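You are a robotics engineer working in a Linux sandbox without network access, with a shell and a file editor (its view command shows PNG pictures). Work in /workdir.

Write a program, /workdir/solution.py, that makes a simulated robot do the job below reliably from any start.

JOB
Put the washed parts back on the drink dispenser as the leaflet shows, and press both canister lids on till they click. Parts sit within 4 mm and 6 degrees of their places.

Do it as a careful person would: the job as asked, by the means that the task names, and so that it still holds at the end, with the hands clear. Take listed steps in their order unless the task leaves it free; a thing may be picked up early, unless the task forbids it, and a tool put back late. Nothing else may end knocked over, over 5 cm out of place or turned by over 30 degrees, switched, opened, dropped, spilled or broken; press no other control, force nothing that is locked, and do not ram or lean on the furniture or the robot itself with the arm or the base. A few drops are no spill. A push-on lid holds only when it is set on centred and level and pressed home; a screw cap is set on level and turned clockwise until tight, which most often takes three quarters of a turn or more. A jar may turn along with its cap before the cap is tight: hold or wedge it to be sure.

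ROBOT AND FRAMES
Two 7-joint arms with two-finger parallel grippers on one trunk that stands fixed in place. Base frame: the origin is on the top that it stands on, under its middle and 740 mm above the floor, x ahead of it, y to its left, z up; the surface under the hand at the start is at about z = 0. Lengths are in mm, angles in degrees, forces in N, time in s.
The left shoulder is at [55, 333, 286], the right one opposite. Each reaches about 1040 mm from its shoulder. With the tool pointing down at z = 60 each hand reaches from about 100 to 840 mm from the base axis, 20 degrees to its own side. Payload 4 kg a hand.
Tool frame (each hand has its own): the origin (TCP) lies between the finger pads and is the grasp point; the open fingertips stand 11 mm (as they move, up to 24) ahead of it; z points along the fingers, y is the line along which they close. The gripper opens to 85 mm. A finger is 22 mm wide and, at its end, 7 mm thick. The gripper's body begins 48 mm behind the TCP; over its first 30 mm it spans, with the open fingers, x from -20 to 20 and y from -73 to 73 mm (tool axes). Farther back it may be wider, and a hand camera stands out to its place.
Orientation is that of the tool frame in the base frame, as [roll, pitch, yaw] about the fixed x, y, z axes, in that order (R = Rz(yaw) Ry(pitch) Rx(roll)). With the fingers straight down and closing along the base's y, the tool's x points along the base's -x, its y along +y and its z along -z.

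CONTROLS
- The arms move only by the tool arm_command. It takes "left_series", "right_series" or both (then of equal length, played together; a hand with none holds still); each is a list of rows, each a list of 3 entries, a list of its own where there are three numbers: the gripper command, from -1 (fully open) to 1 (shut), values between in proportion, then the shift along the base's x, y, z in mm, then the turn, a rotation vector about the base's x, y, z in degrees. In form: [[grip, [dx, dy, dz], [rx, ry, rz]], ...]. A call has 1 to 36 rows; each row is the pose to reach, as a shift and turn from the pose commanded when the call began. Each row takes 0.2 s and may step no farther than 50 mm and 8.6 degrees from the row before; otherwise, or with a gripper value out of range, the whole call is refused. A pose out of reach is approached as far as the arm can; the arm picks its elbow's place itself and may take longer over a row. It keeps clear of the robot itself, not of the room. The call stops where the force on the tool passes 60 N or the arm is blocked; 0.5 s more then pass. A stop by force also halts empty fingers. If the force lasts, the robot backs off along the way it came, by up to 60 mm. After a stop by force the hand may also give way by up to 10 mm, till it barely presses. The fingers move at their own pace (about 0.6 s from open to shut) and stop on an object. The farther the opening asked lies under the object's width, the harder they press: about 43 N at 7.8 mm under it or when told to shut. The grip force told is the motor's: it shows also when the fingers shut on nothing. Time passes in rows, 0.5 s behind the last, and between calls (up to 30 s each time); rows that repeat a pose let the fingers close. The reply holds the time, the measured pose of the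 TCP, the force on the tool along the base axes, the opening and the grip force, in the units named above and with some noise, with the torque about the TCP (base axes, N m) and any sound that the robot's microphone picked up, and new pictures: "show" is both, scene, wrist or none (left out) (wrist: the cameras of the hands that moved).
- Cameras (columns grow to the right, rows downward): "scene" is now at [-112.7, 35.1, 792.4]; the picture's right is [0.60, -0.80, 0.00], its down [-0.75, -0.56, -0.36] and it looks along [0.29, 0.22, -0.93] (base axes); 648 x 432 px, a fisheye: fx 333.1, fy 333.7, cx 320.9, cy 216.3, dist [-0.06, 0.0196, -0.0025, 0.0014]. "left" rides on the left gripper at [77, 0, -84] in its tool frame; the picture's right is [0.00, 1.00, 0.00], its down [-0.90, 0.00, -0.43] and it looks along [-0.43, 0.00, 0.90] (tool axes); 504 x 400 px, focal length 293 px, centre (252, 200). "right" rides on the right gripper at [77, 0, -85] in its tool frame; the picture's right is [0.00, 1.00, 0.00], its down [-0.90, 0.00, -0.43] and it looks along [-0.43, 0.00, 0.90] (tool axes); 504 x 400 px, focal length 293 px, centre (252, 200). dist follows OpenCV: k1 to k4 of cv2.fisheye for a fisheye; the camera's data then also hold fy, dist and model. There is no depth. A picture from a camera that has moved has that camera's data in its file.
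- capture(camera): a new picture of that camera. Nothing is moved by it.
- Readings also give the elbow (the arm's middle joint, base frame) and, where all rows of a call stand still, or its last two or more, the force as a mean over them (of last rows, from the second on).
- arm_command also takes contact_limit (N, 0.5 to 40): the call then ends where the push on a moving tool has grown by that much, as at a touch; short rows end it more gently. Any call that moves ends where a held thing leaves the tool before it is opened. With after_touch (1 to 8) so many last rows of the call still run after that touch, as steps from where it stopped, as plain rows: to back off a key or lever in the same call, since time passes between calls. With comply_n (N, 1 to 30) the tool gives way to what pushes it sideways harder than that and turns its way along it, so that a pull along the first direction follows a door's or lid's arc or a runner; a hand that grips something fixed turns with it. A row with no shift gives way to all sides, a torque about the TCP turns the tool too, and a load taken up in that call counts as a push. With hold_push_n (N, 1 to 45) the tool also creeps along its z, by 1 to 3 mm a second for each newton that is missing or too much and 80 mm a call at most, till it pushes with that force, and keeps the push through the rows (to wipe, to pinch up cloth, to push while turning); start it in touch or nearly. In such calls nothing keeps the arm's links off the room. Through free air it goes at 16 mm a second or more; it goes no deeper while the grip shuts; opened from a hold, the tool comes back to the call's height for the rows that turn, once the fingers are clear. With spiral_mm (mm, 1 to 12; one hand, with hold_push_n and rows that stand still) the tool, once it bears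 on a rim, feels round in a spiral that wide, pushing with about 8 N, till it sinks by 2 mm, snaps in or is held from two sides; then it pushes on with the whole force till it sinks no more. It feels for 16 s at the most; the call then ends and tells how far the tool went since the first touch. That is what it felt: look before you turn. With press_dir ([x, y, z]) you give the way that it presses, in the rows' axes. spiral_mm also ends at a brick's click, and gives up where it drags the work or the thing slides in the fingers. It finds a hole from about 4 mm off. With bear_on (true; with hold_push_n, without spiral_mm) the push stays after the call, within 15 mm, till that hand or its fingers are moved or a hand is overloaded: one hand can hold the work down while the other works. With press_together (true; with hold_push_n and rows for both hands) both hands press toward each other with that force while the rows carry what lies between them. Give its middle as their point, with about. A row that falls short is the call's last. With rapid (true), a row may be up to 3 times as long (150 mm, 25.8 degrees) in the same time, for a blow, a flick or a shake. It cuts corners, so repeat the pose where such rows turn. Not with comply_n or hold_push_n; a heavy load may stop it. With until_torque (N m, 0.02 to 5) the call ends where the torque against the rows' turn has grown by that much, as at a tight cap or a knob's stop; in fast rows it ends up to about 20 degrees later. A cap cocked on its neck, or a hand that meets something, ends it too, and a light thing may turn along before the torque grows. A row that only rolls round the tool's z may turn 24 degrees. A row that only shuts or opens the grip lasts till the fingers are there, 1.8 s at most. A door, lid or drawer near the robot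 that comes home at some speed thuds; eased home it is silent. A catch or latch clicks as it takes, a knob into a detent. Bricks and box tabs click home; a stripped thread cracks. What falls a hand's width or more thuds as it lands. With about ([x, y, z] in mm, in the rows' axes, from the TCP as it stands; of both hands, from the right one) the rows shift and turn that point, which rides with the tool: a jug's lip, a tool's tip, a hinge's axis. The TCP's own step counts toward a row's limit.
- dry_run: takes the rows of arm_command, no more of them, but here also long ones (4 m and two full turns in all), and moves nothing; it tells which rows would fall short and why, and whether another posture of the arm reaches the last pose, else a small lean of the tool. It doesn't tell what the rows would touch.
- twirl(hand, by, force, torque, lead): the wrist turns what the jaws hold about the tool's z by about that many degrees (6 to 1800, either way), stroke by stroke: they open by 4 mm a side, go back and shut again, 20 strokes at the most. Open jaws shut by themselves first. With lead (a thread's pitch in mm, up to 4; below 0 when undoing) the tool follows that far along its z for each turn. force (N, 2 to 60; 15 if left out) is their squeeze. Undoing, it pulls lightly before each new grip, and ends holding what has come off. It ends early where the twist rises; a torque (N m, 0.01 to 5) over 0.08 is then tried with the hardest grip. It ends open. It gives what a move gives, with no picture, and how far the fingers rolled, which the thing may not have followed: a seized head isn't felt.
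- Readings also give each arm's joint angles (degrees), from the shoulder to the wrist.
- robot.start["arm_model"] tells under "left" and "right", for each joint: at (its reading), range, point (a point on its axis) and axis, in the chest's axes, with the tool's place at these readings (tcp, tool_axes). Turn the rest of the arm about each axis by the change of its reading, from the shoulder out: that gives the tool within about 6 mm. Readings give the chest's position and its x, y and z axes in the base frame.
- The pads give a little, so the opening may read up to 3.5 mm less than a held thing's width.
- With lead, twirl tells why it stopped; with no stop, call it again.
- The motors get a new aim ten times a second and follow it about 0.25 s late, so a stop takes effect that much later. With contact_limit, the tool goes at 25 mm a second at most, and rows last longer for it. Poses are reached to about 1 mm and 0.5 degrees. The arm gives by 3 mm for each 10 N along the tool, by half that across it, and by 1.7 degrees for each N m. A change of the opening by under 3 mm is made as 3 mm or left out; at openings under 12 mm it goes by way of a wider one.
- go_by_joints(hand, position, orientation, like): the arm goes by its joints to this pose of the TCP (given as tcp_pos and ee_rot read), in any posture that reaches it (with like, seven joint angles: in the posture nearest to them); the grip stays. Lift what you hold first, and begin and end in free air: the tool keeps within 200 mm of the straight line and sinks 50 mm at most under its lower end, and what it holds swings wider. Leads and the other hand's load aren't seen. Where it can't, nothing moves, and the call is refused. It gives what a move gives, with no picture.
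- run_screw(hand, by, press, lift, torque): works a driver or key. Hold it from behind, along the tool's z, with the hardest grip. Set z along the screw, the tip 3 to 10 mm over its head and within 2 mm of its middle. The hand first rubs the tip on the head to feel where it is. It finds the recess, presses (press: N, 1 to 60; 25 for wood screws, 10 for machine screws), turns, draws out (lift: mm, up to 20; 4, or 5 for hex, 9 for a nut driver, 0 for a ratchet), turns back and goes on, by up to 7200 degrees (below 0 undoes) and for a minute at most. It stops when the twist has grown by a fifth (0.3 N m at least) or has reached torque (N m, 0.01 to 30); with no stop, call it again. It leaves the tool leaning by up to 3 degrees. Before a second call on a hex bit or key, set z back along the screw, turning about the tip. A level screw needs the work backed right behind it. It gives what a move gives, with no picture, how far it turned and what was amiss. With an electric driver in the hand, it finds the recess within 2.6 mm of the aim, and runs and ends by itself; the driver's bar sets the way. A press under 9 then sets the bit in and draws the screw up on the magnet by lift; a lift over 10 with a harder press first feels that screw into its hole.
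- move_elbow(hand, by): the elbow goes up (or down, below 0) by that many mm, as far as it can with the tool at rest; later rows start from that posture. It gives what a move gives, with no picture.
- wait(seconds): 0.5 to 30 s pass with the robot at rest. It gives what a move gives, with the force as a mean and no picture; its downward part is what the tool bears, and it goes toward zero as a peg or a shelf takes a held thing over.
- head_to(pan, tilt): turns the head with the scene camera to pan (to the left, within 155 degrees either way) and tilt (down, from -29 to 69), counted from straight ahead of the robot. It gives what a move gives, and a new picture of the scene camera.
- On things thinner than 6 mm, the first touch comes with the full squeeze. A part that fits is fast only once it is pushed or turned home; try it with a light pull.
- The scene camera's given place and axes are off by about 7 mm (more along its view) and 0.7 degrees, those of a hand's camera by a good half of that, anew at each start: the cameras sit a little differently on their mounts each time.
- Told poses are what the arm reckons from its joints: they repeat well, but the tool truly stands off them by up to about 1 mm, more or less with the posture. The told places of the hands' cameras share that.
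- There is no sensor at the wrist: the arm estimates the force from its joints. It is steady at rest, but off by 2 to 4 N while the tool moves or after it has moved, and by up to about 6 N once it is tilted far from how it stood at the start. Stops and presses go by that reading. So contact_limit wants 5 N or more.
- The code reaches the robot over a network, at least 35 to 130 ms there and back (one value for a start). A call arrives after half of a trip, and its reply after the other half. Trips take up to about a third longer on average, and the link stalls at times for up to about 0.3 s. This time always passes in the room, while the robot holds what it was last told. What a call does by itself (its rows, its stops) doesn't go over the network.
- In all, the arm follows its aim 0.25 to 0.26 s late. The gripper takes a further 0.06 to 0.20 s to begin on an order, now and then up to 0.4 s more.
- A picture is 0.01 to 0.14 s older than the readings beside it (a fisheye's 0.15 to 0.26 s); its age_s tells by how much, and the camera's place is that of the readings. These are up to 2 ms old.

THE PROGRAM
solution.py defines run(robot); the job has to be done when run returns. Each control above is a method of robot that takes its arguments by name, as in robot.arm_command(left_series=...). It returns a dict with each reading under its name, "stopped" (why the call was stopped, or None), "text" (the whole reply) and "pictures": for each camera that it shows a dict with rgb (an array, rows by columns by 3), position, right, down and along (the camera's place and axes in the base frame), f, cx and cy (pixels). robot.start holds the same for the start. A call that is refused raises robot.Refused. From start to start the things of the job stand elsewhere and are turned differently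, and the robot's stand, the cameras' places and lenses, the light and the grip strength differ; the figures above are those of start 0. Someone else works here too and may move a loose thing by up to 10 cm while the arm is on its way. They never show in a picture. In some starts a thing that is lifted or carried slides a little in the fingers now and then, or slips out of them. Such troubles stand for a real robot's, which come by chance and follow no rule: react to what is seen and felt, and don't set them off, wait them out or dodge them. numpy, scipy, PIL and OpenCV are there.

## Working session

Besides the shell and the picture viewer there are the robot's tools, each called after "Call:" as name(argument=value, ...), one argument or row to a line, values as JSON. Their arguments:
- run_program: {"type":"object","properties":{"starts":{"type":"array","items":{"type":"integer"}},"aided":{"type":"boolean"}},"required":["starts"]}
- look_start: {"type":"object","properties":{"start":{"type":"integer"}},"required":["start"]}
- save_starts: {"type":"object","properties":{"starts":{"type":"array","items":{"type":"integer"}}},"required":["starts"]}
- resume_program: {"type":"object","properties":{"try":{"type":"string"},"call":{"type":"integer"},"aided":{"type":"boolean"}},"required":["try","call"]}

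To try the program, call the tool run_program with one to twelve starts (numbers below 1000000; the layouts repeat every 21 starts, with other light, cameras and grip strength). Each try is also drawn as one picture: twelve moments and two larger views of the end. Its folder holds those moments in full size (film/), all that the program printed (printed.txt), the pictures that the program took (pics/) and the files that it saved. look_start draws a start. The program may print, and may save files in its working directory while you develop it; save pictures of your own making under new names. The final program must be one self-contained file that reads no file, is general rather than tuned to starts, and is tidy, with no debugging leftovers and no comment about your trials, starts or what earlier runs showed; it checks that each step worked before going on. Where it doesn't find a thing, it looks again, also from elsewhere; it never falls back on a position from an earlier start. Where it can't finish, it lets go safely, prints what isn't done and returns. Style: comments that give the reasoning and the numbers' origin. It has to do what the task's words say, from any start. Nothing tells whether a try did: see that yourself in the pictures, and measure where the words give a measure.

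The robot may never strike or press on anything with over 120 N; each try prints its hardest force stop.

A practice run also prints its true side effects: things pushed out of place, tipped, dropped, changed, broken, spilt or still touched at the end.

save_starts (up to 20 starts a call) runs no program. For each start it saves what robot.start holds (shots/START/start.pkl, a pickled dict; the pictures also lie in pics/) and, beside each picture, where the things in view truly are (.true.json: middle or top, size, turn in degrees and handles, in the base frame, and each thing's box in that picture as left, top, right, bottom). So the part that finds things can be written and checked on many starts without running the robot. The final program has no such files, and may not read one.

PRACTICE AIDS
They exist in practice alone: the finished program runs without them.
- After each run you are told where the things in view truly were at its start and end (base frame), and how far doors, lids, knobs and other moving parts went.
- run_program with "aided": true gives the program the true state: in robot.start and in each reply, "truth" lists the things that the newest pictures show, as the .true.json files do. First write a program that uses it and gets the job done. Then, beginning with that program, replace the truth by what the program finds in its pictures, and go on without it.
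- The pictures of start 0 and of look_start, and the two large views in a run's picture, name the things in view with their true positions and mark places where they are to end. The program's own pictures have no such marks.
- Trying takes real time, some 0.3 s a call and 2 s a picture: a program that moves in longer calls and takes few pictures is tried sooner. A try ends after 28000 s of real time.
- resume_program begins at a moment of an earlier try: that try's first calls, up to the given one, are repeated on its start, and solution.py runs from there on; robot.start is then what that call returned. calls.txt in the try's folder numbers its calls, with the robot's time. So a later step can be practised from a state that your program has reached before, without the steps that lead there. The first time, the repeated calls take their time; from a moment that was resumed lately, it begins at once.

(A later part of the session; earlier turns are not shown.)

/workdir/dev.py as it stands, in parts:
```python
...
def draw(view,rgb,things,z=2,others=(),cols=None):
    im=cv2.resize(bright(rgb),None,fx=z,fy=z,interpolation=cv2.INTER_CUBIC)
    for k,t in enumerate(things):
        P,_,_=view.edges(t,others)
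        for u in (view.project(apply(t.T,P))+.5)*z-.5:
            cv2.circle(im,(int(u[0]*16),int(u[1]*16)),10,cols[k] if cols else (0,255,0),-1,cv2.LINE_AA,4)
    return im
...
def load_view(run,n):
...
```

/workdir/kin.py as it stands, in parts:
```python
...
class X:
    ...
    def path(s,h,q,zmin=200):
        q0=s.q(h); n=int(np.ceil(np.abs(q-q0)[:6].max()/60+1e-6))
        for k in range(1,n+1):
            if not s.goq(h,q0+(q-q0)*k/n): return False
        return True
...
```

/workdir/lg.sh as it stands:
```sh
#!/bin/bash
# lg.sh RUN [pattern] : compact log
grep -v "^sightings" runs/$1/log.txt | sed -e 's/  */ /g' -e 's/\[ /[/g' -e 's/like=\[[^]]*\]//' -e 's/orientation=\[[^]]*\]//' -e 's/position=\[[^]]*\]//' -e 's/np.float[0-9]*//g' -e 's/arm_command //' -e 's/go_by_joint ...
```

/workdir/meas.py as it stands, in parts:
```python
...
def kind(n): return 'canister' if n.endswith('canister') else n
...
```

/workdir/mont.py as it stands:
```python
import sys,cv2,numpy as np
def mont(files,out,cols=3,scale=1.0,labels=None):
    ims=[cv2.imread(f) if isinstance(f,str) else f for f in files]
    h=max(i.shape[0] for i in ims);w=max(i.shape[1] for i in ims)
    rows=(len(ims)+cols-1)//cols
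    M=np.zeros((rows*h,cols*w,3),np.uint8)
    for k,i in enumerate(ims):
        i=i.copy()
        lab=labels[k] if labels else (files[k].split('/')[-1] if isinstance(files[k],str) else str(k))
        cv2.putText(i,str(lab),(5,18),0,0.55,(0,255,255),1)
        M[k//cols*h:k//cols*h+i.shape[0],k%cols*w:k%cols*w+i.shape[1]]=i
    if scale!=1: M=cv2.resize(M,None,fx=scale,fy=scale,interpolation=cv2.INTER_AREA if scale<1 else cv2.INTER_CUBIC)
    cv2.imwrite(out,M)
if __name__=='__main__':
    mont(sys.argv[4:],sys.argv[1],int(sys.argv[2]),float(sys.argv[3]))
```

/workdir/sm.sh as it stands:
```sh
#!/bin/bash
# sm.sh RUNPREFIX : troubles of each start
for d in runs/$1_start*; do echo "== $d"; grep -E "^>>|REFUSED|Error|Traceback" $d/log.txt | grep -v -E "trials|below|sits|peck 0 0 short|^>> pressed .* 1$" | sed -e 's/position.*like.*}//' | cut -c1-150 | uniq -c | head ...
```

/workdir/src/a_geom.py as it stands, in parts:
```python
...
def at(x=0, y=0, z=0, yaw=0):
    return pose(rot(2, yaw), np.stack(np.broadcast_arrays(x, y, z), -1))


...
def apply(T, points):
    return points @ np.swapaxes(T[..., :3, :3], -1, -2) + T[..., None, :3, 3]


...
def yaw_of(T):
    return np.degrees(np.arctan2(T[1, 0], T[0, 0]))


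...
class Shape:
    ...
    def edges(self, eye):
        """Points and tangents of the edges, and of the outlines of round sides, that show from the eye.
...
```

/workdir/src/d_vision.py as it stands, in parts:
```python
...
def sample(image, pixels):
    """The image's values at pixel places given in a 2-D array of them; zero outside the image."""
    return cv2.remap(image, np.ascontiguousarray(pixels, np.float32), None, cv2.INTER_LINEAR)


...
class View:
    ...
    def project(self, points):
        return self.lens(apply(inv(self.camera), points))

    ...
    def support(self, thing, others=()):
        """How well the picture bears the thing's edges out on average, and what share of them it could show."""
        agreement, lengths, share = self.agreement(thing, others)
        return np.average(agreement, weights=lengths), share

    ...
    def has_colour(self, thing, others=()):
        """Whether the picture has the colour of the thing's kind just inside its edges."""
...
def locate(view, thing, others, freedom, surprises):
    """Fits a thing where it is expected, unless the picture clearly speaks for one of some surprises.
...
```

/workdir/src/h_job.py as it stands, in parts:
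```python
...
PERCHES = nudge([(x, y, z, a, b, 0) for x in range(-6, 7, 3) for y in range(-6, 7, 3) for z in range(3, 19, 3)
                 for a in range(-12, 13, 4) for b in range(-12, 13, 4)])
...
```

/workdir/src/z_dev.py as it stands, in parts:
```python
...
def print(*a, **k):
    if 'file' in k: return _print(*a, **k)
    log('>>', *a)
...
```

Call:
run_program(
  starts=[61,62,63,64,65,66,67,68,69,70],
  aided=true,
)

```text
start 61: the program ran to its end; ended at 776 s after 407 calls; force stops 0; side effects: none; picture: runs/030_start61/film.png
truly, at the start (base frame, mm): drip pan middle [188.0, 184.0, 12.0], turned 15.0 degrees; cup grid middle [262.0, 339.0, 11.0], turned 1.0 degrees; bowl bridge middle [112.0, 511.0, 13.0], turned 88.0 degrees; mixing funnel middle [527.0, 695.0, 23.0], turned 78.0 degrees; steam hood middle [241.0, 935.0, 10.0], turned -79.0 degrees; cocoa canister middle [533.0, 842.0, 45.0], turned 121.0 degrees; powder rotor middle [316.0, 1010.0, 37.0], turned 79.0 degrees; steam hood middle [106.0, 953.0, 10.0], turned -128.0 degrees; malt canister middle [278.0, 828.0, 45.0], turned 87.0 degrees; powder rotor middle [216.0, 738.0, 37.0], turned -92.0 degrees; canister lid middle [468.0, 271.0, 10.0], turned -102.0 degrees; canister lid middle [237.0, 2.0, 10.0], turned 124.0 degrees; tiffin lid middle [365.0, -98.0, 10.0], turned -90.0 degrees; leaflet middle [686.0, 244.0, 133.0], turned -91.0 degrees
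truly, at the end (base frame, mm): drip pan middle [269.0, 551.0, 24.0], turned 90.0 degrees; cup grid middle [270.0, 551.0, 38.0], turned 90.0 degrees; bowl bridge middle [288.0, 550.0, 138.0], turned 90.0 degrees; mixing funnel middle [287.0, 596.0, 136.0], turned 108.0 degrees; steam hood middle [288.0, 506.0, 161.0], turned -124.0 degrees; cocoa canister middle [349.0, 595.0, 210.0], turned -90.0 degrees; mixing funnel middle [287.0, 506.0, 136.0], turned -46.0 degrees; steam hood middle [288.0, 596.0, 161.0], turned 100.0 degrees; malt canister middle [349.0, 505.0, 210.0], turned -90.0 degrees; canister lid middle [376.0, 504.0, 258.0], turned -90.0 degrees; canister lid middle [376.0, 596.0, 258.0], turned -90.0 degrees; drink dispenser middle [320.0, 550.0, 87.0], turned -90.0 degrees; leaflet middle [686.0, 244.0, 133.0], turned -91.0 degrees

start 62: the program ran to its end; ended at 690 s after 350 calls; force stops 0; side effects: none; picture: runs/030_start62/film.png
truly, at the start (base frame, mm): drip pan middle [209.0, -88.0, 12.0], turned -5.0 degrees; cup grid middle [150.0, 38.0, 11.0], turned 0.0 degrees; bowl bridge middle [258.0, 141.0, 13.0], turned 1.0 degrees; mixing funnel middle [19.0, 595.0, 23.0], turned 150.0 degrees; steam hood middle [446.0, 745.0, 10.0], turned 108.0 degrees; cocoa canister middle [87.0, 474.0, 45.0], turned 96.0 degrees; powder rotor middle [478.0, 397.0, 37.0], turned -34.0 degrees; mixing funnel middle [283.0, 734.0, 23.0], turned 148.0 degrees; steam hood middle [311.0, 848.0, 10.0], turned 140.0 degrees; malt canister middle [302.0, 516.0, 45.0], turned -42.0 degrees; powder rotor middle [175.0, 639.0, 37.0], turned 2.0 degrees; canister lid middle [386.0, -167.0, 10.0], turned 4.0 degrees; canister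 lid middle [19.0, -199.0, 10.0], turned 84.0 degrees; leaflet middle [564.0, 65.0, 133.0], turned -92.0 degrees; drink dispenser middle [270.0, 300.0, 87.0], turned -90.0 degrees
truly, at the end (base frame, mm): drip pan middle [220.0, 299.0, 24.0], turned -90.0 degrees; cup grid middle [220.0, 300.0, 38.0], turned 90.0 degrees; bowl bridge middle [236.0, 300.0, 138.0], turned 90.0 degrees; mixing funnel middle [236.0, 345.0, 136.0], turned 60.0 degrees; steam hood middle [237.0, 345.0, 161.0], turned 79.0 degrees; cocoa canister middle [299.0, 345.0, 210.0], turned -90.0 degrees; mixing funnel middle [237.0, 255.0, 136.0], turned 43.0 degrees; steam hood middle [238.0, 255.0, 161.0], turned 110.0 degrees; malt canister middle [299.0, 254.0, 210.0], turned -90.0 degrees; canister lid middle [326.0, 345.0, 258.0], turned -90.0 degrees; canister lid middle [326.0, 254.0, 258.0], turned -90.0 degrees; leaflet middle [564.0, 65.0, 133.0], turned -92.0 degrees; drink dispenser middle [270.0, 300.0, 87.0], turned -90.0 degrees; tiffin carrier middle [213.0, -750.0, 83.0], turned -90.0 degrees; tiffin lid middle [213.0, -918.0, 10.0], turned -90.0 degrees

start 63: the program ran to its end; ended at 810 s after 390 calls; force stops 0; side effects: none; picture: runs/030_start63/film.png
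truly, at the start (base frame, mm): drip pan middle [199.0, -92.0, 12.0], turned 12.0 degrees; cup grid middle [376.0, -175.0, 11.0], turned -105.0 degrees; bowl bridge middle [435.0, 66.0, 13.0], turned 101.0 degrees; mixing funnel middle [475.0, 389.0, 23.0], turned -139.0 degrees; cocoa canister middle [366.0, 490.0, 45.0], turned 93.0 degrees; powder rotor middle [349.0, 664.0, 37.0], turned 2.0 degrees; steam hood middle [258.0, 656.0, 10.0], turned -124.0 degrees; malt canister middle [185.0, 498.0, 45.0], turned -52.0 degrees; powder rotor middle [407.0, 593.0, 37.0], turned 117.0 degrees; canister lid middle [165.0, 101.0, 10.0], turned -37.0 degrees; canister lid middle [189.0, -250.0, 10.0], turned 43.0 degrees; drink dispenser middle [270.0, 300.0, 87.0], turned -90.0 degrees; leaflet middle [625.0, 37.0, 133.0], turned -96.0 degrees
truly, at the end (base frame, mm): drip pan middle [220.0, 300.0, 24.0], turned -90.0 degrees; cup grid middle [221.0, 300.0, 38.0], turned 90.0 degrees; bowl bridge middle [237.0, 300.0, 138.0], turned 90.0 degrees; mixing funnel middle [237.0, 345.0, 136.0], turned 150.0 degrees; steam hood middle [239.0, 255.0, 161.0], turned -148.0 degrees; cocoa canister middle [299.0, 345.0, 210.0], turned -90.0 degrees; mixing funnel middle [238.0, 255.0, 136.0], turned -165.0 degrees; steam hood middle [238.0, 345.0, 161.0], turned -169.0 degrees; malt canister middle [297.0, 255.0, 210.0], turned -91.0 degrees; powder rotor middle [325.0, 256.0, 207.0], turned 90.0 degrees; canister lid middle [324.0, 255.0, 258.0], turned -90.0 degrees; canister lid middle [326.0, 345.0, 258.0], turned 90.0 degrees; drink dispenser middle [270.0, 300.0, 87.0], turned -90.0 degrees; leaflet middle [625.0, 37.0, 133.0], turned -96.0 degrees

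start 64: the program ran to its end; ended at 814 s after 399 calls; force stops 0; side effects: none; picture: runs/030_start64/film.png
truly, at the start (base frame, mm): drip pan middle [913.0, 9.0, 12.0], turned 90.0 degrees; cup grid middle [725.0, -54.0, 11.0], turned 80.0 degrees; bowl bridge middle [605.0, -88.0, 13.0], turned 92.0 degrees; mixing funnel middle [162.0, 181.0, 23.0], turned 87.0 degrees; steam hood middle [112.0, -173.0, 10.0], turned 179.0 degrees; cocoa canister middle [280.0, -78.0, 45.0], turned -4.0 degrees; powder rotor middle [127.0, -71.0, 37.0], turned -85.0 degrees; mixing funnel middle [364.0, 126.0, 23.0], turned 106.0 degrees; steam hood middle [219.0, -318.0, 10.0], turned 150.0 degrees; malt canister middle [187.0, 37.0, 45.0], turned -179.0 degrees; powder rotor middle [-108.0, -225.0, 37.0], turned -166.0 degrees; canister lid middle [658.0, -339.0, 10.0], turned -91.0 degrees; canister lid middle [804.0, -216.0, 10.0], turned 36.0 degrees; drink dispenser middle [450.0, -80.0, 87.0], turned 0.0 degrees
truly, at the end (base frame, mm): drip pan middle [451.0, -131.0, 24.0], turned -180.0 degrees; cup grid middle [451.0, -131.0, 38.0], turned -180.0 degrees; bowl bridge middle [450.0, -112.0, 138.0], turned 0.0 degrees; mixing funnel middle [495.0, -112.0, 136.0], turned 42.0 degrees; steam hood middle [496.0, -111.0, 161.0], turned -166.0 degrees; cocoa canister middle [405.0, -51.0, 210.0], turned -1.0 degrees; powder rotor middle [405.0, -24.0, 207.0], turned -90.0 degrees; mixing funnel middle [405.0, -112.0, 136.0], turned 90.0 degrees; steam hood middle [405.0, -111.0, 161.0], turned -120.0 degrees; malt canister middle [495.0, -52.0, 210.0], turned 0.0 degrees; powder rotor middle [495.0, -25.0, 207.0], turned 180.0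 degrees; canister lid middle [405.0, -24.0, 258.0], turned 179.0 degrees; canister lid middle [495.0, -25.0, 258.0], turned 0.0 degrees; leaflet middle [763.0, 263.0, 133.0], turned -10.0 degrees; drink dispenser middle [450.0, -80.0, 87.0], turned 0.0 degrees

start 65: the program ran to its end; ended at 993 s after 514 calls; force stops 0; side effects: none; picture: runs/030_start65/film.png
truly, at the start (base frame, mm): drip pan middle [203.0, -80.0, 12.0], turned -31.0 degrees; cup grid middle [190.0, 132.0, 11.0], turned 16.0 degrees; bowl bridge middle [452.0, 263.0, 13.0], turned -91.0 degrees; mixing funnel middle [406.0, 551.0, 23.0], turned -13.0 degrees; steam hood middle [-11.0, 677.0, 10.0], turned 98.0 degrees; cocoa canister middle [238.0, 522.0, 45.0], turned -81.0 degrees; powder rotor middle [495.0, 695.0, 37.0], turned 25.0 degrees; mixing funnel middle [185.0, 864.0, 23.0], turned 88.0 degrees; steam hood middle [-9.0, 412.0, 10.0], turned 83.0 degrees; malt canister middle [285.0, 641.0, 45.0], turned -103.0 degrees; powder rotor middle [360.0, 794.0, 37.0], turned 58.0 degrees; canister lid middle [456.0, 65.0, 10.0], turned 68.0 degrees; canister lid middle [371.0, -51.0, 10.0], turned 49.0 degrees; leaflet middle [644.0, 18.0, 133.0], turned -92.0 degrees; drink dispenser middle [270.0, 350.0, 87.0], turned -90.0 degrees
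truly, at the end (base frame, mm): drip pan middle [219.0, 352.0, 24.0], turned -90.0 degrees; cup grid middle [220.0, 351.0, 38.0], turned 90.0 degrees; bowl bridge middle [237.0, 350.0, 138.0], turned -90.0 degrees; mixing funnel middle [239.0, 395.0, 136.0], turned -14.0 degrees; steam hood middle [240.0, 395.0, 161.0], turned 23.0 degrees; cocoa canister middle [299.0, 395.0, 210.0], turned -90.0 degrees; mixing funnel middle [238.0, 305.0, 136.0], turned 4.0 degrees; steam hood middle [239.0, 306.0, 161.0], turned -8.0 degrees; malt canister middle [299.0, 305.0, 210.0], turned -90.0 degrees; canister lid middle [326.0, 395.0, 258.0], turned 90.0 degrees; canister lid middle [326.0, 305.0, 258.0], turned 90.0 degrees; drink dispenser middle [270.0, 350.0, 87.0], turned -90.0 degrees; leaflet middle [644.0, 18.0, 133.0], turned -92.0 degrees

start 66: the program ran to its end; ended at 638 s after 357 calls; force stops 0; side effects: none; picture: runs/030_start66/film.png
truly, at the start (base frame, mm): drip pan middle [303.0, 250.0, 12.0], turned 1.0 degrees; cup grid middle [330.0, 376.0, 11.0], turned -3.0 degrees; bowl bridge middle [302.0, 484.0, 13.0], turned 2.0 degrees; mixing funnel middle [275.0, 982.0, 23.0], turned 92.0 degrees; steam hood middle [177.0, 815.0, 10.0], turned 131.0 degrees; cocoa canister middle [302.0, 809.0, 45.0], turned -93.0 degrees; powder rotor middle [351.0, 984.0, 37.0], turned 125.0 degrees; mixing funnel middle [428.0, 1019.0, 23.0], turned -9.0 degrees; steam hood middle [91.0, 1029.0, 10.0], turned -79.0 degrees; malt canister middle [505.0, 888.0, 45.0], turned 56.0 degrees; powder rotor middle [156.0, 936.0, 37.0], turned 17.0 degrees; canister lid middle [486.0, 195.0, 10.0], turned -37.0 degrees; canister lid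 middle [111.0, 139.0, 10.0], turned -134.0 degrees; tiffin lid middle [365.0, 2.0, 10.0], turned -90.0 degrees; drink dispenser middle [320.0, 650.0, 87.0], turned -90.0 degrees
truly, at the end (base frame, mm): drip pan middle [269.0, 650.0, 24.0], turned 90.0 degrees; cup grid middle [270.0, 651.0, 38.0], turned 90.0 degrees; bowl bridge middle [287.0, 651.0, 138.0], turned -90.0 degrees; mixing funnel middle [287.0, 695.0, 136.0], turned 108.0 degrees; steam hood middle [287.0, 696.0, 161.0], turned 116.0 degrees; cocoa canister middle [349.0, 696.0, 210.0], turned -90.0 degrees; malt canister middle [349.0, 606.0, 210.0], turned -90.0 degrees; canister lid middle [376.0, 696.0, 259.0], turned 90.0 degrees; canister lid middle [376.0, 606.0, 258.0], turned -90.0 degrees; leaflet middle [656.0, 398.0, 133.0], turned -92.0 degrees; tiffin handle middle [358.0, -165.0, 21.0], turned -90.0 degrees; drink dispenser middle [320.0, 650.0, 87.0], turned -90.0 degrees; medium tiffin tin middle [263.0, -95.0, 24.0], turned -90.0 degrees; deep tiffin tin middle [263.0, -232.0, 28.0], turned -90.0 degrees; tiffin lid middle [365.0, 2.0, 10.0], turned -90.0 degrees; leaflet middle [612.0, -400.0, 133.0], turned -90.0 degrees

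start 67: the program ran to its end; ended at 850 s after 438 calls; force stops 0; side effects: none; picture: runs/030_start67/film.png
truly, at the start (base frame, mm): drip pan middle [250.0, 208.0, 12.0], turned 5.0 degrees; cup grid middle [298.0, 337.0, 11.0], turned -4.0 degrees; bowl bridge middle [259.0, 442.0, 13.0], turned -4.0 degrees; mixing funnel middle [317.0, 1074.0, 23.0], turned 105.0 degrees; steam hood middle [509.0, 914.0, 10.0], turned 147.0 degrees; cocoa canister middle [63.0, 835.0, 45.0], turned -156.0 degrees; powder rotor middle [234.0, 811.0, 37.0], turned -20.0 degrees; mixing funnel middle [267.0, 983.0, 23.0], turned -132.0 degrees; steam hood middle [485.0, 706.0, 10.0], turned 41.0 degrees; malt canister middle [37.0, 620.0, 45.0], turned 30.0 degrees; powder rotor middle [124.0, 1123.0, 37.0], turned 156.0 degrees; canister lid middle [234.0, 89.0, 10.0], turned -93.0 degrees; canister lid middle [183.0, -26.0, 10.0], turned -80.0 degrees; tiffin lid middle [315.0, -48.0, 10.0], turned -90.0 degrees; drink dispenser middle [270.0, 600.0, 87.0], turned -90.0 degrees; medium tiffin tin middle [213.0, -145.0, 24.0], turned -90.0 degrees
truly, at the end (base frame, mm): drip pan middle [219.0, 599.0, 24.0], turned 90.0 degrees; cup grid middle [219.0, 600.0, 38.0], turned 90.0 degrees; bowl bridge middle [237.0, 601.0, 138.0], turned 90.0 degrees; mixing funnel middle [237.0, 555.0, 136.0], turned 165.0 degrees; steam hood middle [237.0, 556.0, 161.0], turned 132.0 degrees; cocoa canister middle [299.0, 646.0, 210.0], turned -90.0 degrees; mixing funnel middle [237.0, 646.0, 136.0], turned -117.0 degrees; steam hood middle [237.0, 646.0, 161.0], turned 116.0 degrees; malt canister middle [299.0, 555.0, 210.0], turned -90.0 degrees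; canister lid middle [326.0, 555.0, 258.0], turned 90.0 degrees; canister lid middle [326.0, 646.0, 258.0], turned 91.0 degrees; leaflet middle [516.0, 374.0, 133.0], turned -91.0 degrees; drink dispenser middle [270.0, 600.0, 87.0], turned -90.0 degrees

start 68: the program ran to its end; ended at 560 s after 338 calls; force stops 0; side effects: none; picture: runs/030_start68/film.png
truly, at the start (base frame, mm): drip pan middle [298.0, -50.0, 12.0], turned 0.0 degrees; cup grid middle [186.0, 75.0, 11.0], turned -9.0 degrees; bowl bridge middle [325.0, 190.0, 13.0], turned -1.0 degrees; mixing funnel middle [68.0, 753.0, 23.0], turned 140.0 degrees; steam hood middle [199.0, 733.0, 10.0], turned 98.0 degrees; cocoa canister middle [321.0, 522.0, 45.0], turned 91.0 degrees; powder rotor middle [395.0, 606.0, 37.0], turned -152.0 degrees; mixing funnel middle [510.0, 597.0, 23.0], turned -165.0 degrees; steam hood middle [292.0, 831.0, 10.0], turned -33.0 degrees; malt canister middle [233.0, 614.0, 45.0], turned -95.0 degrees; powder rotor middle [393.0, 711.0, 37.0], turned 171.0 degrees; canister lid middle [464.0, 63.0, 10.0], turned -125.0 degrees; canister lid middle [245.0, -184.0, 10.0], turned -132.0 degrees; drink dispenser middle [320.0, 350.0, 87.0], turned -90.0 degrees; leaflet middle [687.0, 69.0, 133.0], turned -96.0 degrees
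truly, at the end (base frame, mm): drip pan middle [270.0, 351.0, 24.0], turned 90.0 degrees; cup grid middle [270.0, 352.0, 38.0], turned 91.0 degrees; bowl bridge middle [288.0, 350.0, 138.0], turned 90.0 degrees; mixing funnel middle [288.0, 305.0, 136.0], turned 64.0 degrees; steam hood middle [289.0, 396.0, 161.0], turned 37.0 degrees; cocoa canister middle [348.0, 396.0, 210.0], turned -90.0 degrees; mixing funnel middle [288.0, 396.0, 136.0], turned -165.0 degrees; steam hood middle [289.0, 305.0, 161.0], turned -93.0 degrees; malt canister middle [349.0, 305.0, 210.0], turned -90.0 degrees; canister lid middle [376.0, 305.0, 258.0], turned -90.0 degrees; canister lid middle [375.0, 396.0, 258.0], turned -90.0 degrees; drink dispenser middle [320.0, 350.0, 87.0], turned -90.0 degrees; leaflet middle [687.0, 69.0, 133.0], turned -96.0 degrees

start 69: the program ran to its end; ended at 620 s after 366 calls; force stops 0; side effects: none; picture: runs/030_start69/film.png
truly, at the start (base frame, mm): drip pan middle [182.0, -30.0, 12.0], turned 8.0 degrees; cup grid middle [141.0, 139.0, 11.0], turned -138.0 degrees; bowl bridge middle [439.0, 23.0, 13.0], turned -85.0 degrees; mixing funnel middle [546.0, 670.0, 23.0], turned -69.0 degrees; steam hood middle [292.0, 683.0, 10.0], turned -44.0 degrees; cocoa canister middle [381.0, 554.0, 45.0], turned -80.0 degrees; powder rotor middle [550.0, 852.0, 37.0], turned -128.0 degrees; steam hood middle [232.0, 554.0, 10.0], turned 161.0 degrees; malt canister middle [127.0, 802.0, 45.0], turned -96.0 degrees; powder rotor middle [437.0, 743.0, 37.0], turned 80.0 degrees; canister lid middle [366.0, -174.0, 10.0], turned 113.0 degrees; canister lid middle [78.0, -208.0, 10.0], turned 86.0 degrees; drink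 dispenser middle [320.0, 350.0, 87.0], turned -90.0 degrees; leaflet middle [649.0, 12.0, 133.0], turned -98.0 degrees
truly, at the end (base frame, mm): drip pan middle [269.0, 350.0, 24.0], turned 90.0 degrees; cup grid middle [270.0, 351.0, 38.0], turned -90.0 degrees; bowl bridge middle [287.0, 350.0, 138.0], turned -90.0 degrees; mixing funnel middle [287.0, 396.0, 136.0], turned -69.0 degrees; steam hood middle [288.0, 396.0, 161.0], turned -148.0 degrees; cocoa canister middle [349.0, 396.0, 210.0], turned -90.0 degrees; mixing funnel middle [288.0, 305.0, 136.0], turned 78.0 degrees; steam hood middle [289.0, 305.0, 161.0], turned 131.0 degrees; malt canister middle [350.0, 306.0, 210.0], turned -90.0 degrees; canister lid middle [377.0, 396.0, 259.0], turned 90.0 degrees; canister lid middle [377.0, 306.0, 258.0], turned 90.0 degrees; drink dispenser middle [320.0, 350.0, 87.0], turned -90.0 degrees; leaflet middle [649.0, 12.0, 133.0], turned -98.0 degrees

start 70: the program ran to its end; ended at 700 s after 375 calls; force stops 0; side effects: none; picture: runs/030_start70/film.png
truly, at the start (base frame, mm): drip pan middle [214.0, 173.0, 12.0], turned -6.0 degrees; cup grid middle [228.0, 319.0, 11.0], turned -3.0 degrees; bowl bridge middle [224.0, 430.0, 13.0], turned 172.0 degrees; mixing funnel middle [503.0, 861.0, 23.0], turned -43.0 degrees; cocoa canister middle [233.0, 941.0, 45.0], turned 153.0 degrees; powder rotor middle [236.0, 1082.0, 37.0], turned 56.0 degrees; mixing funnel middle [52.0, 832.0, 23.0], turned -100.0 degrees; malt canister middle [461.0, 612.0, 45.0], turned 3.0 degrees; powder rotor middle [101.0, 1031.0, 37.0], turned -128.0 degrees; canister lid middle [412.0, 166.0, 10.0], turned -91.0 degrees; canister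 lid middle [153.0, 31.0, 10.0], turned -100.0 degrees; drink dispenser middle [270.0, 600.0, 87.0], turned -90.0 degrees; tiffin lid middle [315.0, -48.0, 10.0], turned -90.0 degrees; medium tiffin tin middle [213.0, -145.0, 24.0], turned -90.0 degrees; tiffin handle middle [308.0, -215.0, 21.0], turned -90.0 degrees; leaflet middle [654.0, 349.0, 133.0], turned -90.0 degrees
truly, at the end (base frame, mm): drip pan middle [219.0, 599.0, 24.0], turned 90.0 degrees; cup grid middle [220.0, 599.0, 38.0], turned -90.0 degrees; bowl bridge middle [238.0, 600.0, 138.0], turned 90.0 degrees; mixing funnel middle [238.0, 556.0, 136.0], turned -28.0 degrees; steam hood middle [238.0, 556.0, 161.0], turned 39.0 degrees; cocoa canister middle [299.0, 645.0, 210.0], turned -90.0 degrees; mixing funnel middle [237.0, 646.0, 136.0], turned -115.0 degrees; steam hood middle [237.0, 647.0, 161.0], turned -91.0 degrees; malt canister middle [299.0, 556.0, 210.0], turned -90.0 degrees; canister lid middle [326.0, 556.0, 258.0], turned 90.0 degrees; canister lid middle [326.0, 645.0, 258.0], turned 90.0 degrees; drink dispenser middle [270.0, 600.0, 87.0], turned -90.0 degrees; leaflet middle [654.0, 349.0, 133.0], turned -90.0 degrees
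```

```bash
cd /workdir && ./sm.sh 030 14; ls runs/030_start61 | grep -v pkl
```

```text
== runs/030_start61
      2 >> the bowl bridge is not where it was
      1 >> lower failed
      1 >> the canister lid slipped out
      1 >> All parts are in place.
== runs/030_start62
      2 >> the cup grid is not where it was
      1 >> All parts are in place.
== runs/030_start63
      2 >> lower failed
      1 >> the drip pan could not be set down
      1 >> the malt canister slipped out
      1 >> All parts are in place.
== runs/030_start64
      1 >> the canister lid slipped out
      2 >> no grasp takes the canister lid to its place
      1   REFUSED go_by_joints {'hand': 'right', ' it found no way there; nothing moved
      1 >> All parts are in place.
== runs/030_start65
      1 >> the right arm finds no way
      2 >> lower failed
      1 >> no grasp takes the cup grid to its place
      2 >> the cup grid is not where it was
      3 >> lower failed
      1 >> the cup grid could not be set down
      1 >> lower failed
      1 >> All parts are in place.
== runs/030_start66
      1 >> lower failed
      1 >> the cup grid slipped out
      1 >> lower failed
      1 >> All parts are in place.
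== runs/030_start67
      2 >> the drip pan is not where it was
      2 >> lower failed
      1   REFUSED go_by_joints {'hand': 'right', ' it found no way there; nothing moved
      2 >> the malt canister is not where it was
      1 >> All parts are in place.
== runs/030_start68
      1 >> All parts are in place.
== runs/030_start69
      1 >> the canister lid is not in its place
      1 >> All parts are in place.
== runs/030_start70
      1 >> the powder rotor is not where it was
      1 >> All parts are in place.
calls.txt
film
film.png
log.txt
pics
printed.txt
solution.py
```

```bash
cd /workdir && ./lg.sh 030_start69 | grep -B9 -A30 "is not in its place" | grep -v -E "^ #.* J " | cut -c1-190
```

```text
measure 1.2s in hand [-0.2 -20.2 31.9] [-90. -0. -156.4] err ([-2.2, -0.2, 0.2, 0.1], 0) ('dispenser', [-0.9, 0.8, -0. , 0. ]) ('canister', [0. , 0.2, -0. , -0. ])
 #328 802s left 6 rows to 1.00 [0.2 0.3 -15.2] [0.1 -0.1 -0.1] cl=8 -> [395.4 306.1 281. ] q [3. 23. 0. 87. -1. 93. -3.] w 58.0 F [-1.4 -0.3 3. ] stopped in row 6 (left hand): the force on t
 #329 803s capture camera=left 
 view 113 left [499.8 303. 326.4]
measure 1.1s in hand [-0.3 -19.2 31.9] [-90. -0. -156.4] err ([-0.8, 0.4, 0.1, 0.1], 0) ('dispenser', [-0.7, 0.9, -0. , 0.1]) ('canister', [-0.7, 0.4, -0. , 0.1])
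 #330 807s left 4 rows to -0.51 [0. 0. 0.] [0. 0. 0.] -> [395.4 306.1 281. ] q [3. 23. 0. 87. -1. 93. -3.] w 63.7 F [-0.8 -0.2 2.1] 
 #331 808s left 3 rows to -0.51 [0. 0. 36.] [0. 0. 0.] -> [395. 306.3 317.2] q [3. 22. 0. 82. -1. 100. -3.] w 64.1 F [-0.6 -1.2 -0.5] 
 #332 808s capture camera=left 
 view 114 left [499.3 303.2 362.9]
>> the canister lid is not in its place
 #333 809s capture camera=left 
 view 115 left [499.3 303.2 362.9]
 #335 816s left 4 rows to -1.00 [0. 0. 0.] [0. 0. 0.] -> [423.8 190. 390. ] q [19. 10. -2. 80. 0. 90. 72.] w 85.3 F [-0.8 1.1 -0.4] 
 #336 817s capture camera=left 
 view 116 left [417.2 113. 473.7]
fallen 3.5s 0.17 ([377.1, 306.5, 249.2], [0.03, -0.01, 1.0], ([0.1, 0.5, 0.2, 0.1], 0))
PLAN 0.1s ('left', 'canister lid', 33, [0. , 0. , 28.6], [0.0, 0.0, -1.0], [4.7, 5. , 0. , 107.1, 0.7, 69.6, -5. ], [4.1, 3.4, 0. , 109. , 0. , 67.6, -4.2])
 #338 828s left 4 rows to -0.74 [0. 0. 0.] [0. 0. 0.] -> [377.9 306.4 307.3] q [10. 3. 6. 103. 0. 75. -4.] w 74.5 F [-0.6 0.1 1. ] 
 #339 829s capture camera=left 
 view 117 left [457.4 302. 388.7]
 #340 829s left 2 rows to -0.74 [-1.6 -0.2 -5.9] [-0.5 -1.6 0.5] cl=8 -> [376. 306. 301.9] q [10. 2. 6. 105. 0. 73. -4.] w 74.5 F [-0.4 -0.9 2.2] 
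 #341 830s capture camera=left 
 view 118 left [453.8 303. 385. ]
 #342 832s left 2 rows to -0.74 [0.4 0.4 -24.5] [-0.1 -0.4 0. ] cl=8 -> [376.4 306.4 277. ] q [10. 3. 6. 109. 0. 68. -5.] w 74.5 F [-0.4 -1.4 1.3] 
 #343 832s capture camera=left 
 view 119 left [453.5 303.1 360.8]
 #344 836s left 4 rows to 1.00 [0. 0. 0.] [0. 0. 0.] -> [376.2 306.2 277.4] q [10. 3. 6. 109. -0. 67. -4.] w 58.0 F [-0.2 -0.4 0.8] 
 #345 838s left 3 rows to 1.00 [0.3 -0. 30.2] [-0. 0.5 -0.3] -> [376.6 306.4 307.7] q [10. 2. 6. 104. 0. 74. -4.] w 58.0 F [0.3 -1.1 -1.1] 
 #347 839s capture camera=left 
 view 120 left [452.3 303.4 396.3]
measure 1.1s in hand [-0.4 0.2 28.2] [-90. -0. 179.5] err ([-0.2, 0.4, 0.6, 0.2], 0) ('dispenser', [-0.8, 1.1, -0. , 0.1]) ('canister', [0.4, 0.9, -0. , 0. ])
 #348 843s left 3 rows to 1.00 [1.3 0.4 -24.6] [0.1 -0.5 -0.2] cl=8 -> [375.7 305.7 287.5] q [10. 2. 6. 108. -0. 69. -4.] w 58.0 F [0.2 -0.7 2.3] 
 #349 843s capture camera=left 
 view 121 left [452.5 302.7 371.6]
measure 1.1s in hand [-0.4 0.3 28.1] [-90. -0. 179.5] err ([-0.1, 0.2, 0.4, 0.2], 0) ('dispenser', [-0.7, 0.8, -0. , 0.1]) ('canister', [0.4, 0.7, -0. , 0. ])
 #350 846s left 2 rows to 1.00 [0.5 0.5 0.6] [-0.1 -0.1 -0.2] cl=8 -> [376.7 307.2 288.8] q [10. 2. 6. 108. -0. 70. -3.] w 58.0 F [0.5 -0.8 1.1] 
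 #351 846s capture camera=left 
```

```bash
cd /workdir && cat > /tmp/t46.py <<'E'
__import__('sys').path.insert(0,'/workdir')
from dev import *
v=load_view('030_start69',114); things=v.things; t=things[-1]; print(t.kind.name,t.T[:3,3])
t.T=at(*t.T[:2,3],248,yaw_of(t.T))
locate(v,t,things,[2,2,0,0,0,2],[(t.T@PERCHES,[2]*6,0.1)])
print(v.support(t,things),v.has_colour(t,things),t.T[:3,3])
inside = 0.8 * v.edges(t, things)[0] + 0.2 * t.shape.middle
red, green, blue = sample(v.colour, v.project(apply(t.T, inside))[None])[0].T
print(np.median([green, red - green, blue - green], axis=1).round(2).tolist())
cv2.imwrite('/tmp/o.png',draw(v,v.rgb,[t],2,things))
E
python3 /tmp/t46.py; ./lg.sh 030_start65 | awk '/PLAN.*cup grid/{c++} /PLAN.*bridge/{exit} c>=1' | grep -E "^>>|PLAN|^measure|stopped in" | cut -c1-150 | awk '{k=$1 $3 $4 $5; if ($1=="PLAN" && k==p) {n++} else {if (n) print "   ..." n " more"; n=0; print}; p=k}' | head -60
```

```text
canister lid [376.2 306.4 249.1]
(np.float64(0.6734172782495211), np.float64(0.8642857142857143)) False [375.5 306.4 248. ]
[-1.0299999713897705, -0.18000000715255737, 0.15000000596046448]
PLAN 0.7s ('right', 'cup grid', 11, [0. , 0. , 32.5], [0.0, 0.0, -1.0], [74.2, 43.3, 0. , 99.3, 0. , 37.3, -147.9], [71.5, 45.6, 0. , 93.6, -0. , 40.7
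   ...31 more
PLAN 0.3s ('left', 'cup grid', 38, [-0. , -10. , 32.6], [0.0, 0.74, -0.67], [65.2, 55. , 0. , 101.1, 6.7, 71.6, 3.6], [-136.6, 50.4, 0. , 130.5, -44. 
   ...2 more
PLAN 1.8s ('right', 'cup grid', 17, [0. , 2.8, 34.3], [-0.0, -0.21, -0.98], [78. , 49. , 0. , 86.6, 6.9, 55.2, -156.2], [61.6, 34.1, 0. , 127.1, 11.4,
   ...1 more
PLAN 1.0s ('left', 'cup grid', 19, [-0. , -2.8, 34.3], [0.0, 0.21, -0.98], [60.3, 32.3, 0. , 133.5, 6.3, 26. , 7.5], [61.4, 40.4, 0. , 108.6, -23.7, 2
PLAN 0.7s ('right', 'cup grid', 19, [0. , 0. , 32.5], [0.0, 0.0, -1.0], [74.2, 43.3, 0. , 99.3, 0. , 37.3, -147.9], [55.1, 30.3, 0. , 137.3, -0. , 12.
PLAN 0.8s ('left', 'cup grid', 20, [-0. , -2.8, 34.3], [0.0, 0.21, -0.98], [60.3, 32.3, 0. , 133.5, 6.3, 26. , 7.5], [73. , 36.5, 0. , 119.4, -15.6, 1
   ...3 more
PLAN 0.7s ('right', 'cup grid', 14, [0. , 0. , 32.5], [0.0, 0.0, -1.0], [74.2, 43.3, 0. , 99.3, 0. , 37.3, -147.9], [47.5, 31.8, 0. , 131.7, -0. , 16.
PLAN 1.5s ('left', 'cup grid', 26, [-0. , -5.5, 34.9], [0.0, 0.41, -0.91], [62.6, 38.6, 0. , 122.4, 6.6, 42.8, 5.3], [-113.4, 37.4, 0. , 126.9, -13.8,
   ...9 more
PLAN 0.7s ('right', 'cup grid', 20, [0. , 2.8, 34.3], [-0.0, -0.21, -0.98], [78. , 49. , 0. , 86.6, 6.9, 55.2, -156.2], [57. , 31.9, 0. , 134.9, 16.1,
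PLAN 0.7s ('left', 'cup grid', 21, [-0. , -2.8, 34.3], [0.0, 0.21, -0.98], [60.3, 32.3, 0. , 133.5, 6.3, 26. , 7.5], [68.5, 51.9, 0. , 79.7, -5.5, 59.
   ...6 more
PLAN 0.7s ('right', 'cup grid', 20, [0. , 0. , 32.5], [0.0, 0.0, -1.0], [74.2, 43.3, 0. , 99.3, 0. , 37.3, -147.9], [40.5, 30.2, 0. , 138. , -0. , 11.
   ...2 more
PLAN 0.3s ('left', 'cup grid', 20, [-0. , -2.8, 34.3], [0.0, 0.21, -0.98], [60.3, 32.3, 0. , 133.5, 6.3, 26. , 7.5], [-23.7, 39.9, 0. , 110. , -14.4, 
   ...13 more
PLAN 0.7s ('right', 'cup grid', 17, [0. , 0. , 32.5], [0.0, 0.0, -1.0], [74.2, 43.3, 0. , 99.3, 0. , 37.3, -147.9], [26.4, 30.8, 0. , 135.5, -0. , 13.
   ...3 more
PLAN 0.4s ('left', 'cup grid', 20, [-0. , -2.8, 34.3], [0.0, 0.21, -0.98], [60.3, 32.3, 0. , 133.5, 6.3, 26. , 7.5], [-81.8, 39.5, 0. , 111. , -15.8, 
   ...3 more
PLAN 2.1s ('right', 'cup grid', 11, [0. , 0. , 32.5], [0.0, 0.0, -1.0], [74.2, 43.3, 0. , 99.3, 0. , 37.3, -147.9], [22.6, 33.2, 0. , 127.3, -0. , 19.
   ...3 more
PLAN 0.4s ('left', 'cup grid', 20, [-0. , -2.8, 34.3], [0.0, 0.21, -0.98], [60.3, 32.3, 0. , 133.5, 6.3, 26. , 7.5], [-76.7, 44. , 0. , 99.1, -14.7, 4
   ...3 more
PLAN 0.7s ('right', 'cup grid', 14, [0. , 0. , 32.5], [0.0, 0.0, -1.0], [74.2, 43.3, 0. , 99.3, 0. , 37.3, -147.9], [17.5, 39.4, 0. , 109.5, -0. , 31.
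PLAN 0.3s ('left', 'cup grid', 20, [-0. , -2.8, 34.3], [0.0, 0.21, -0.98], [60.3, 32.3, 0. , 133.5, 6.3, 26. , 7.5], [-88.7, 43. , 0. , 101.8, -12.4, 
   ...19 more
>> no grasp takes the cup grid to its place
PLAN 0.6s ('right', 'cup grid', 37, [0. , 0. , 32.5], [0.0, 0.0, -1.0], [74.2, 43.3, 0. , 99.3, 0. , 37.3, -147.9], [76.7, 68.7, 0. , 34. , -0. , 77.3
>> the cup grid is not where it was
PLAN 0.6s ('right', 'cup grid', 39, [0. , 0. , 32.5], [0.0, 0.0, -1.0], [74.2, 43.4, 0. , 99.3, 0. , 37.4, 32.1], [76.7, 68.7, 0. , 34.1, 0. , 77.2, 1
>> the cup grid is not where it was
PLAN 1.0s ('right', 'cup grid', 34, [0. , 0. , 32.5], [0.0, 0.0, -1.0], [77.7, 38.8, 0. , 111.2, 0. , 30.1, 29.6], [76.7, 68.7, 0. , 34.1, 0. , 77.3, 
measure 1.3s in hand [-0.1 0.4 33. ] [-90. -0. -180.] err ([0.1, 0.3, 0.5, -0.2], 0) ('dispenser', [0.5, -0.2, -0. , -0. ])
 #176 705s right 15 rows to 1.00 [-1.8 27.2 -160. ] [-0.2 0.1 0.4] cl=8 -> [221.7 351.9 81.5] q [76. 68. -2. 31. 3. 81. 103.] w 11.9 F [0.1 -2.7 1.9] 
>> lower failed
measure 1.4s in hand [-0. 0.4 35.4] [-90. -0. 180.] err ([0.4, -0.6, -0.3, 0.1], 0) ('dispenser', [0.7, -0.1, -0. , -0.1])
>> lower failed
measure 1.2s in hand [-0. 0.4 35.6] [-90. -0.1 180. ] err ([-0.2, -0.1, -0.1, 0.4], 0) ('dispenser', [0.8, -0.4, -0. , -0. ])
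>> lower failed
>> the cup grid could not be set down
measure 1.1s in hand [-0. 0.7 41.6] [-90. 0. 179.3] err ([0.5, 0.8, 0.4, -0. ], 1)
measure 1.9s in hand [-0.1 0.7 41.7] [-90. 0. 179.3] err ([-0.7, 0.5, -0.2, -0.1], 0)
measure 1.1s in hand [-0.1 0.7 41.7] [-90.1 0. 179.3] err ([-0.3, 0.7, 0.3, -0.2], 0)
measure 1.5s in hand [-0.1 0.8 41.8] [-90.1 0. 179.3] err ([-0.5, 0.2, -0.4, -0.2], 0)
PLAN 0.6s ('right', 'cup grid', 154, [0. , 0. , 32.5], [0.0, 0.0, -1.0], [71.3, 45.6, 0. , 93.7, 0. , 40.7, -161.4], [76.6, 68.6, 0. , 34.2, 0. , 77.2
measure 1.4s in hand [0.1 0.5 33.2] [-90. 0. -179.9] err ([-0.2, 0.2, 0.8, -0.3], 0) ('dispenser', [-0. , -0.3, -0. , -0.2])
measure 1.3s in hand [0.1 0.7 33.2] [-90. 0. -179.9] err ([-0.1, 0.2, 0.1, 0.2], 0) ('dispenser', [-0. , 0.1, -0. , 0.2])
measure 1.2s in hand [0. 0.7 33.2] [-90. 0.1 -179.9] err ([0.6, 0.1, 0.2, 0.2], 0) ('dispenser', [0.2, 0.2, -0. , 0.2])
 #223 883s right 6 rows to 1.00 [0.3 -0.4 -16.7] [-0.1 0.1 0.3] cl=8 -> [219.7 352. 65.2] q [76. 70. -1. 31. 1. 80. 104.] w 11.9 F [-3.3 -2.8 -1.3] st
measure 2.0s in hand [0. 0.7 33.2] [-90. 0.1 -179.9] err ([-0. , -0.2, 0. , -0.4], 0) ('dispenser', [0. , 0.4, -0. , 0.2])
measure 1.8s in hand [0. 0.6 33.2] [-90. 0.1 -179.9] err ([0. , 0.6, 0. , 0.3], 0) ('dispenser', [-0.1, 0.4, -0. , 0.2])
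```

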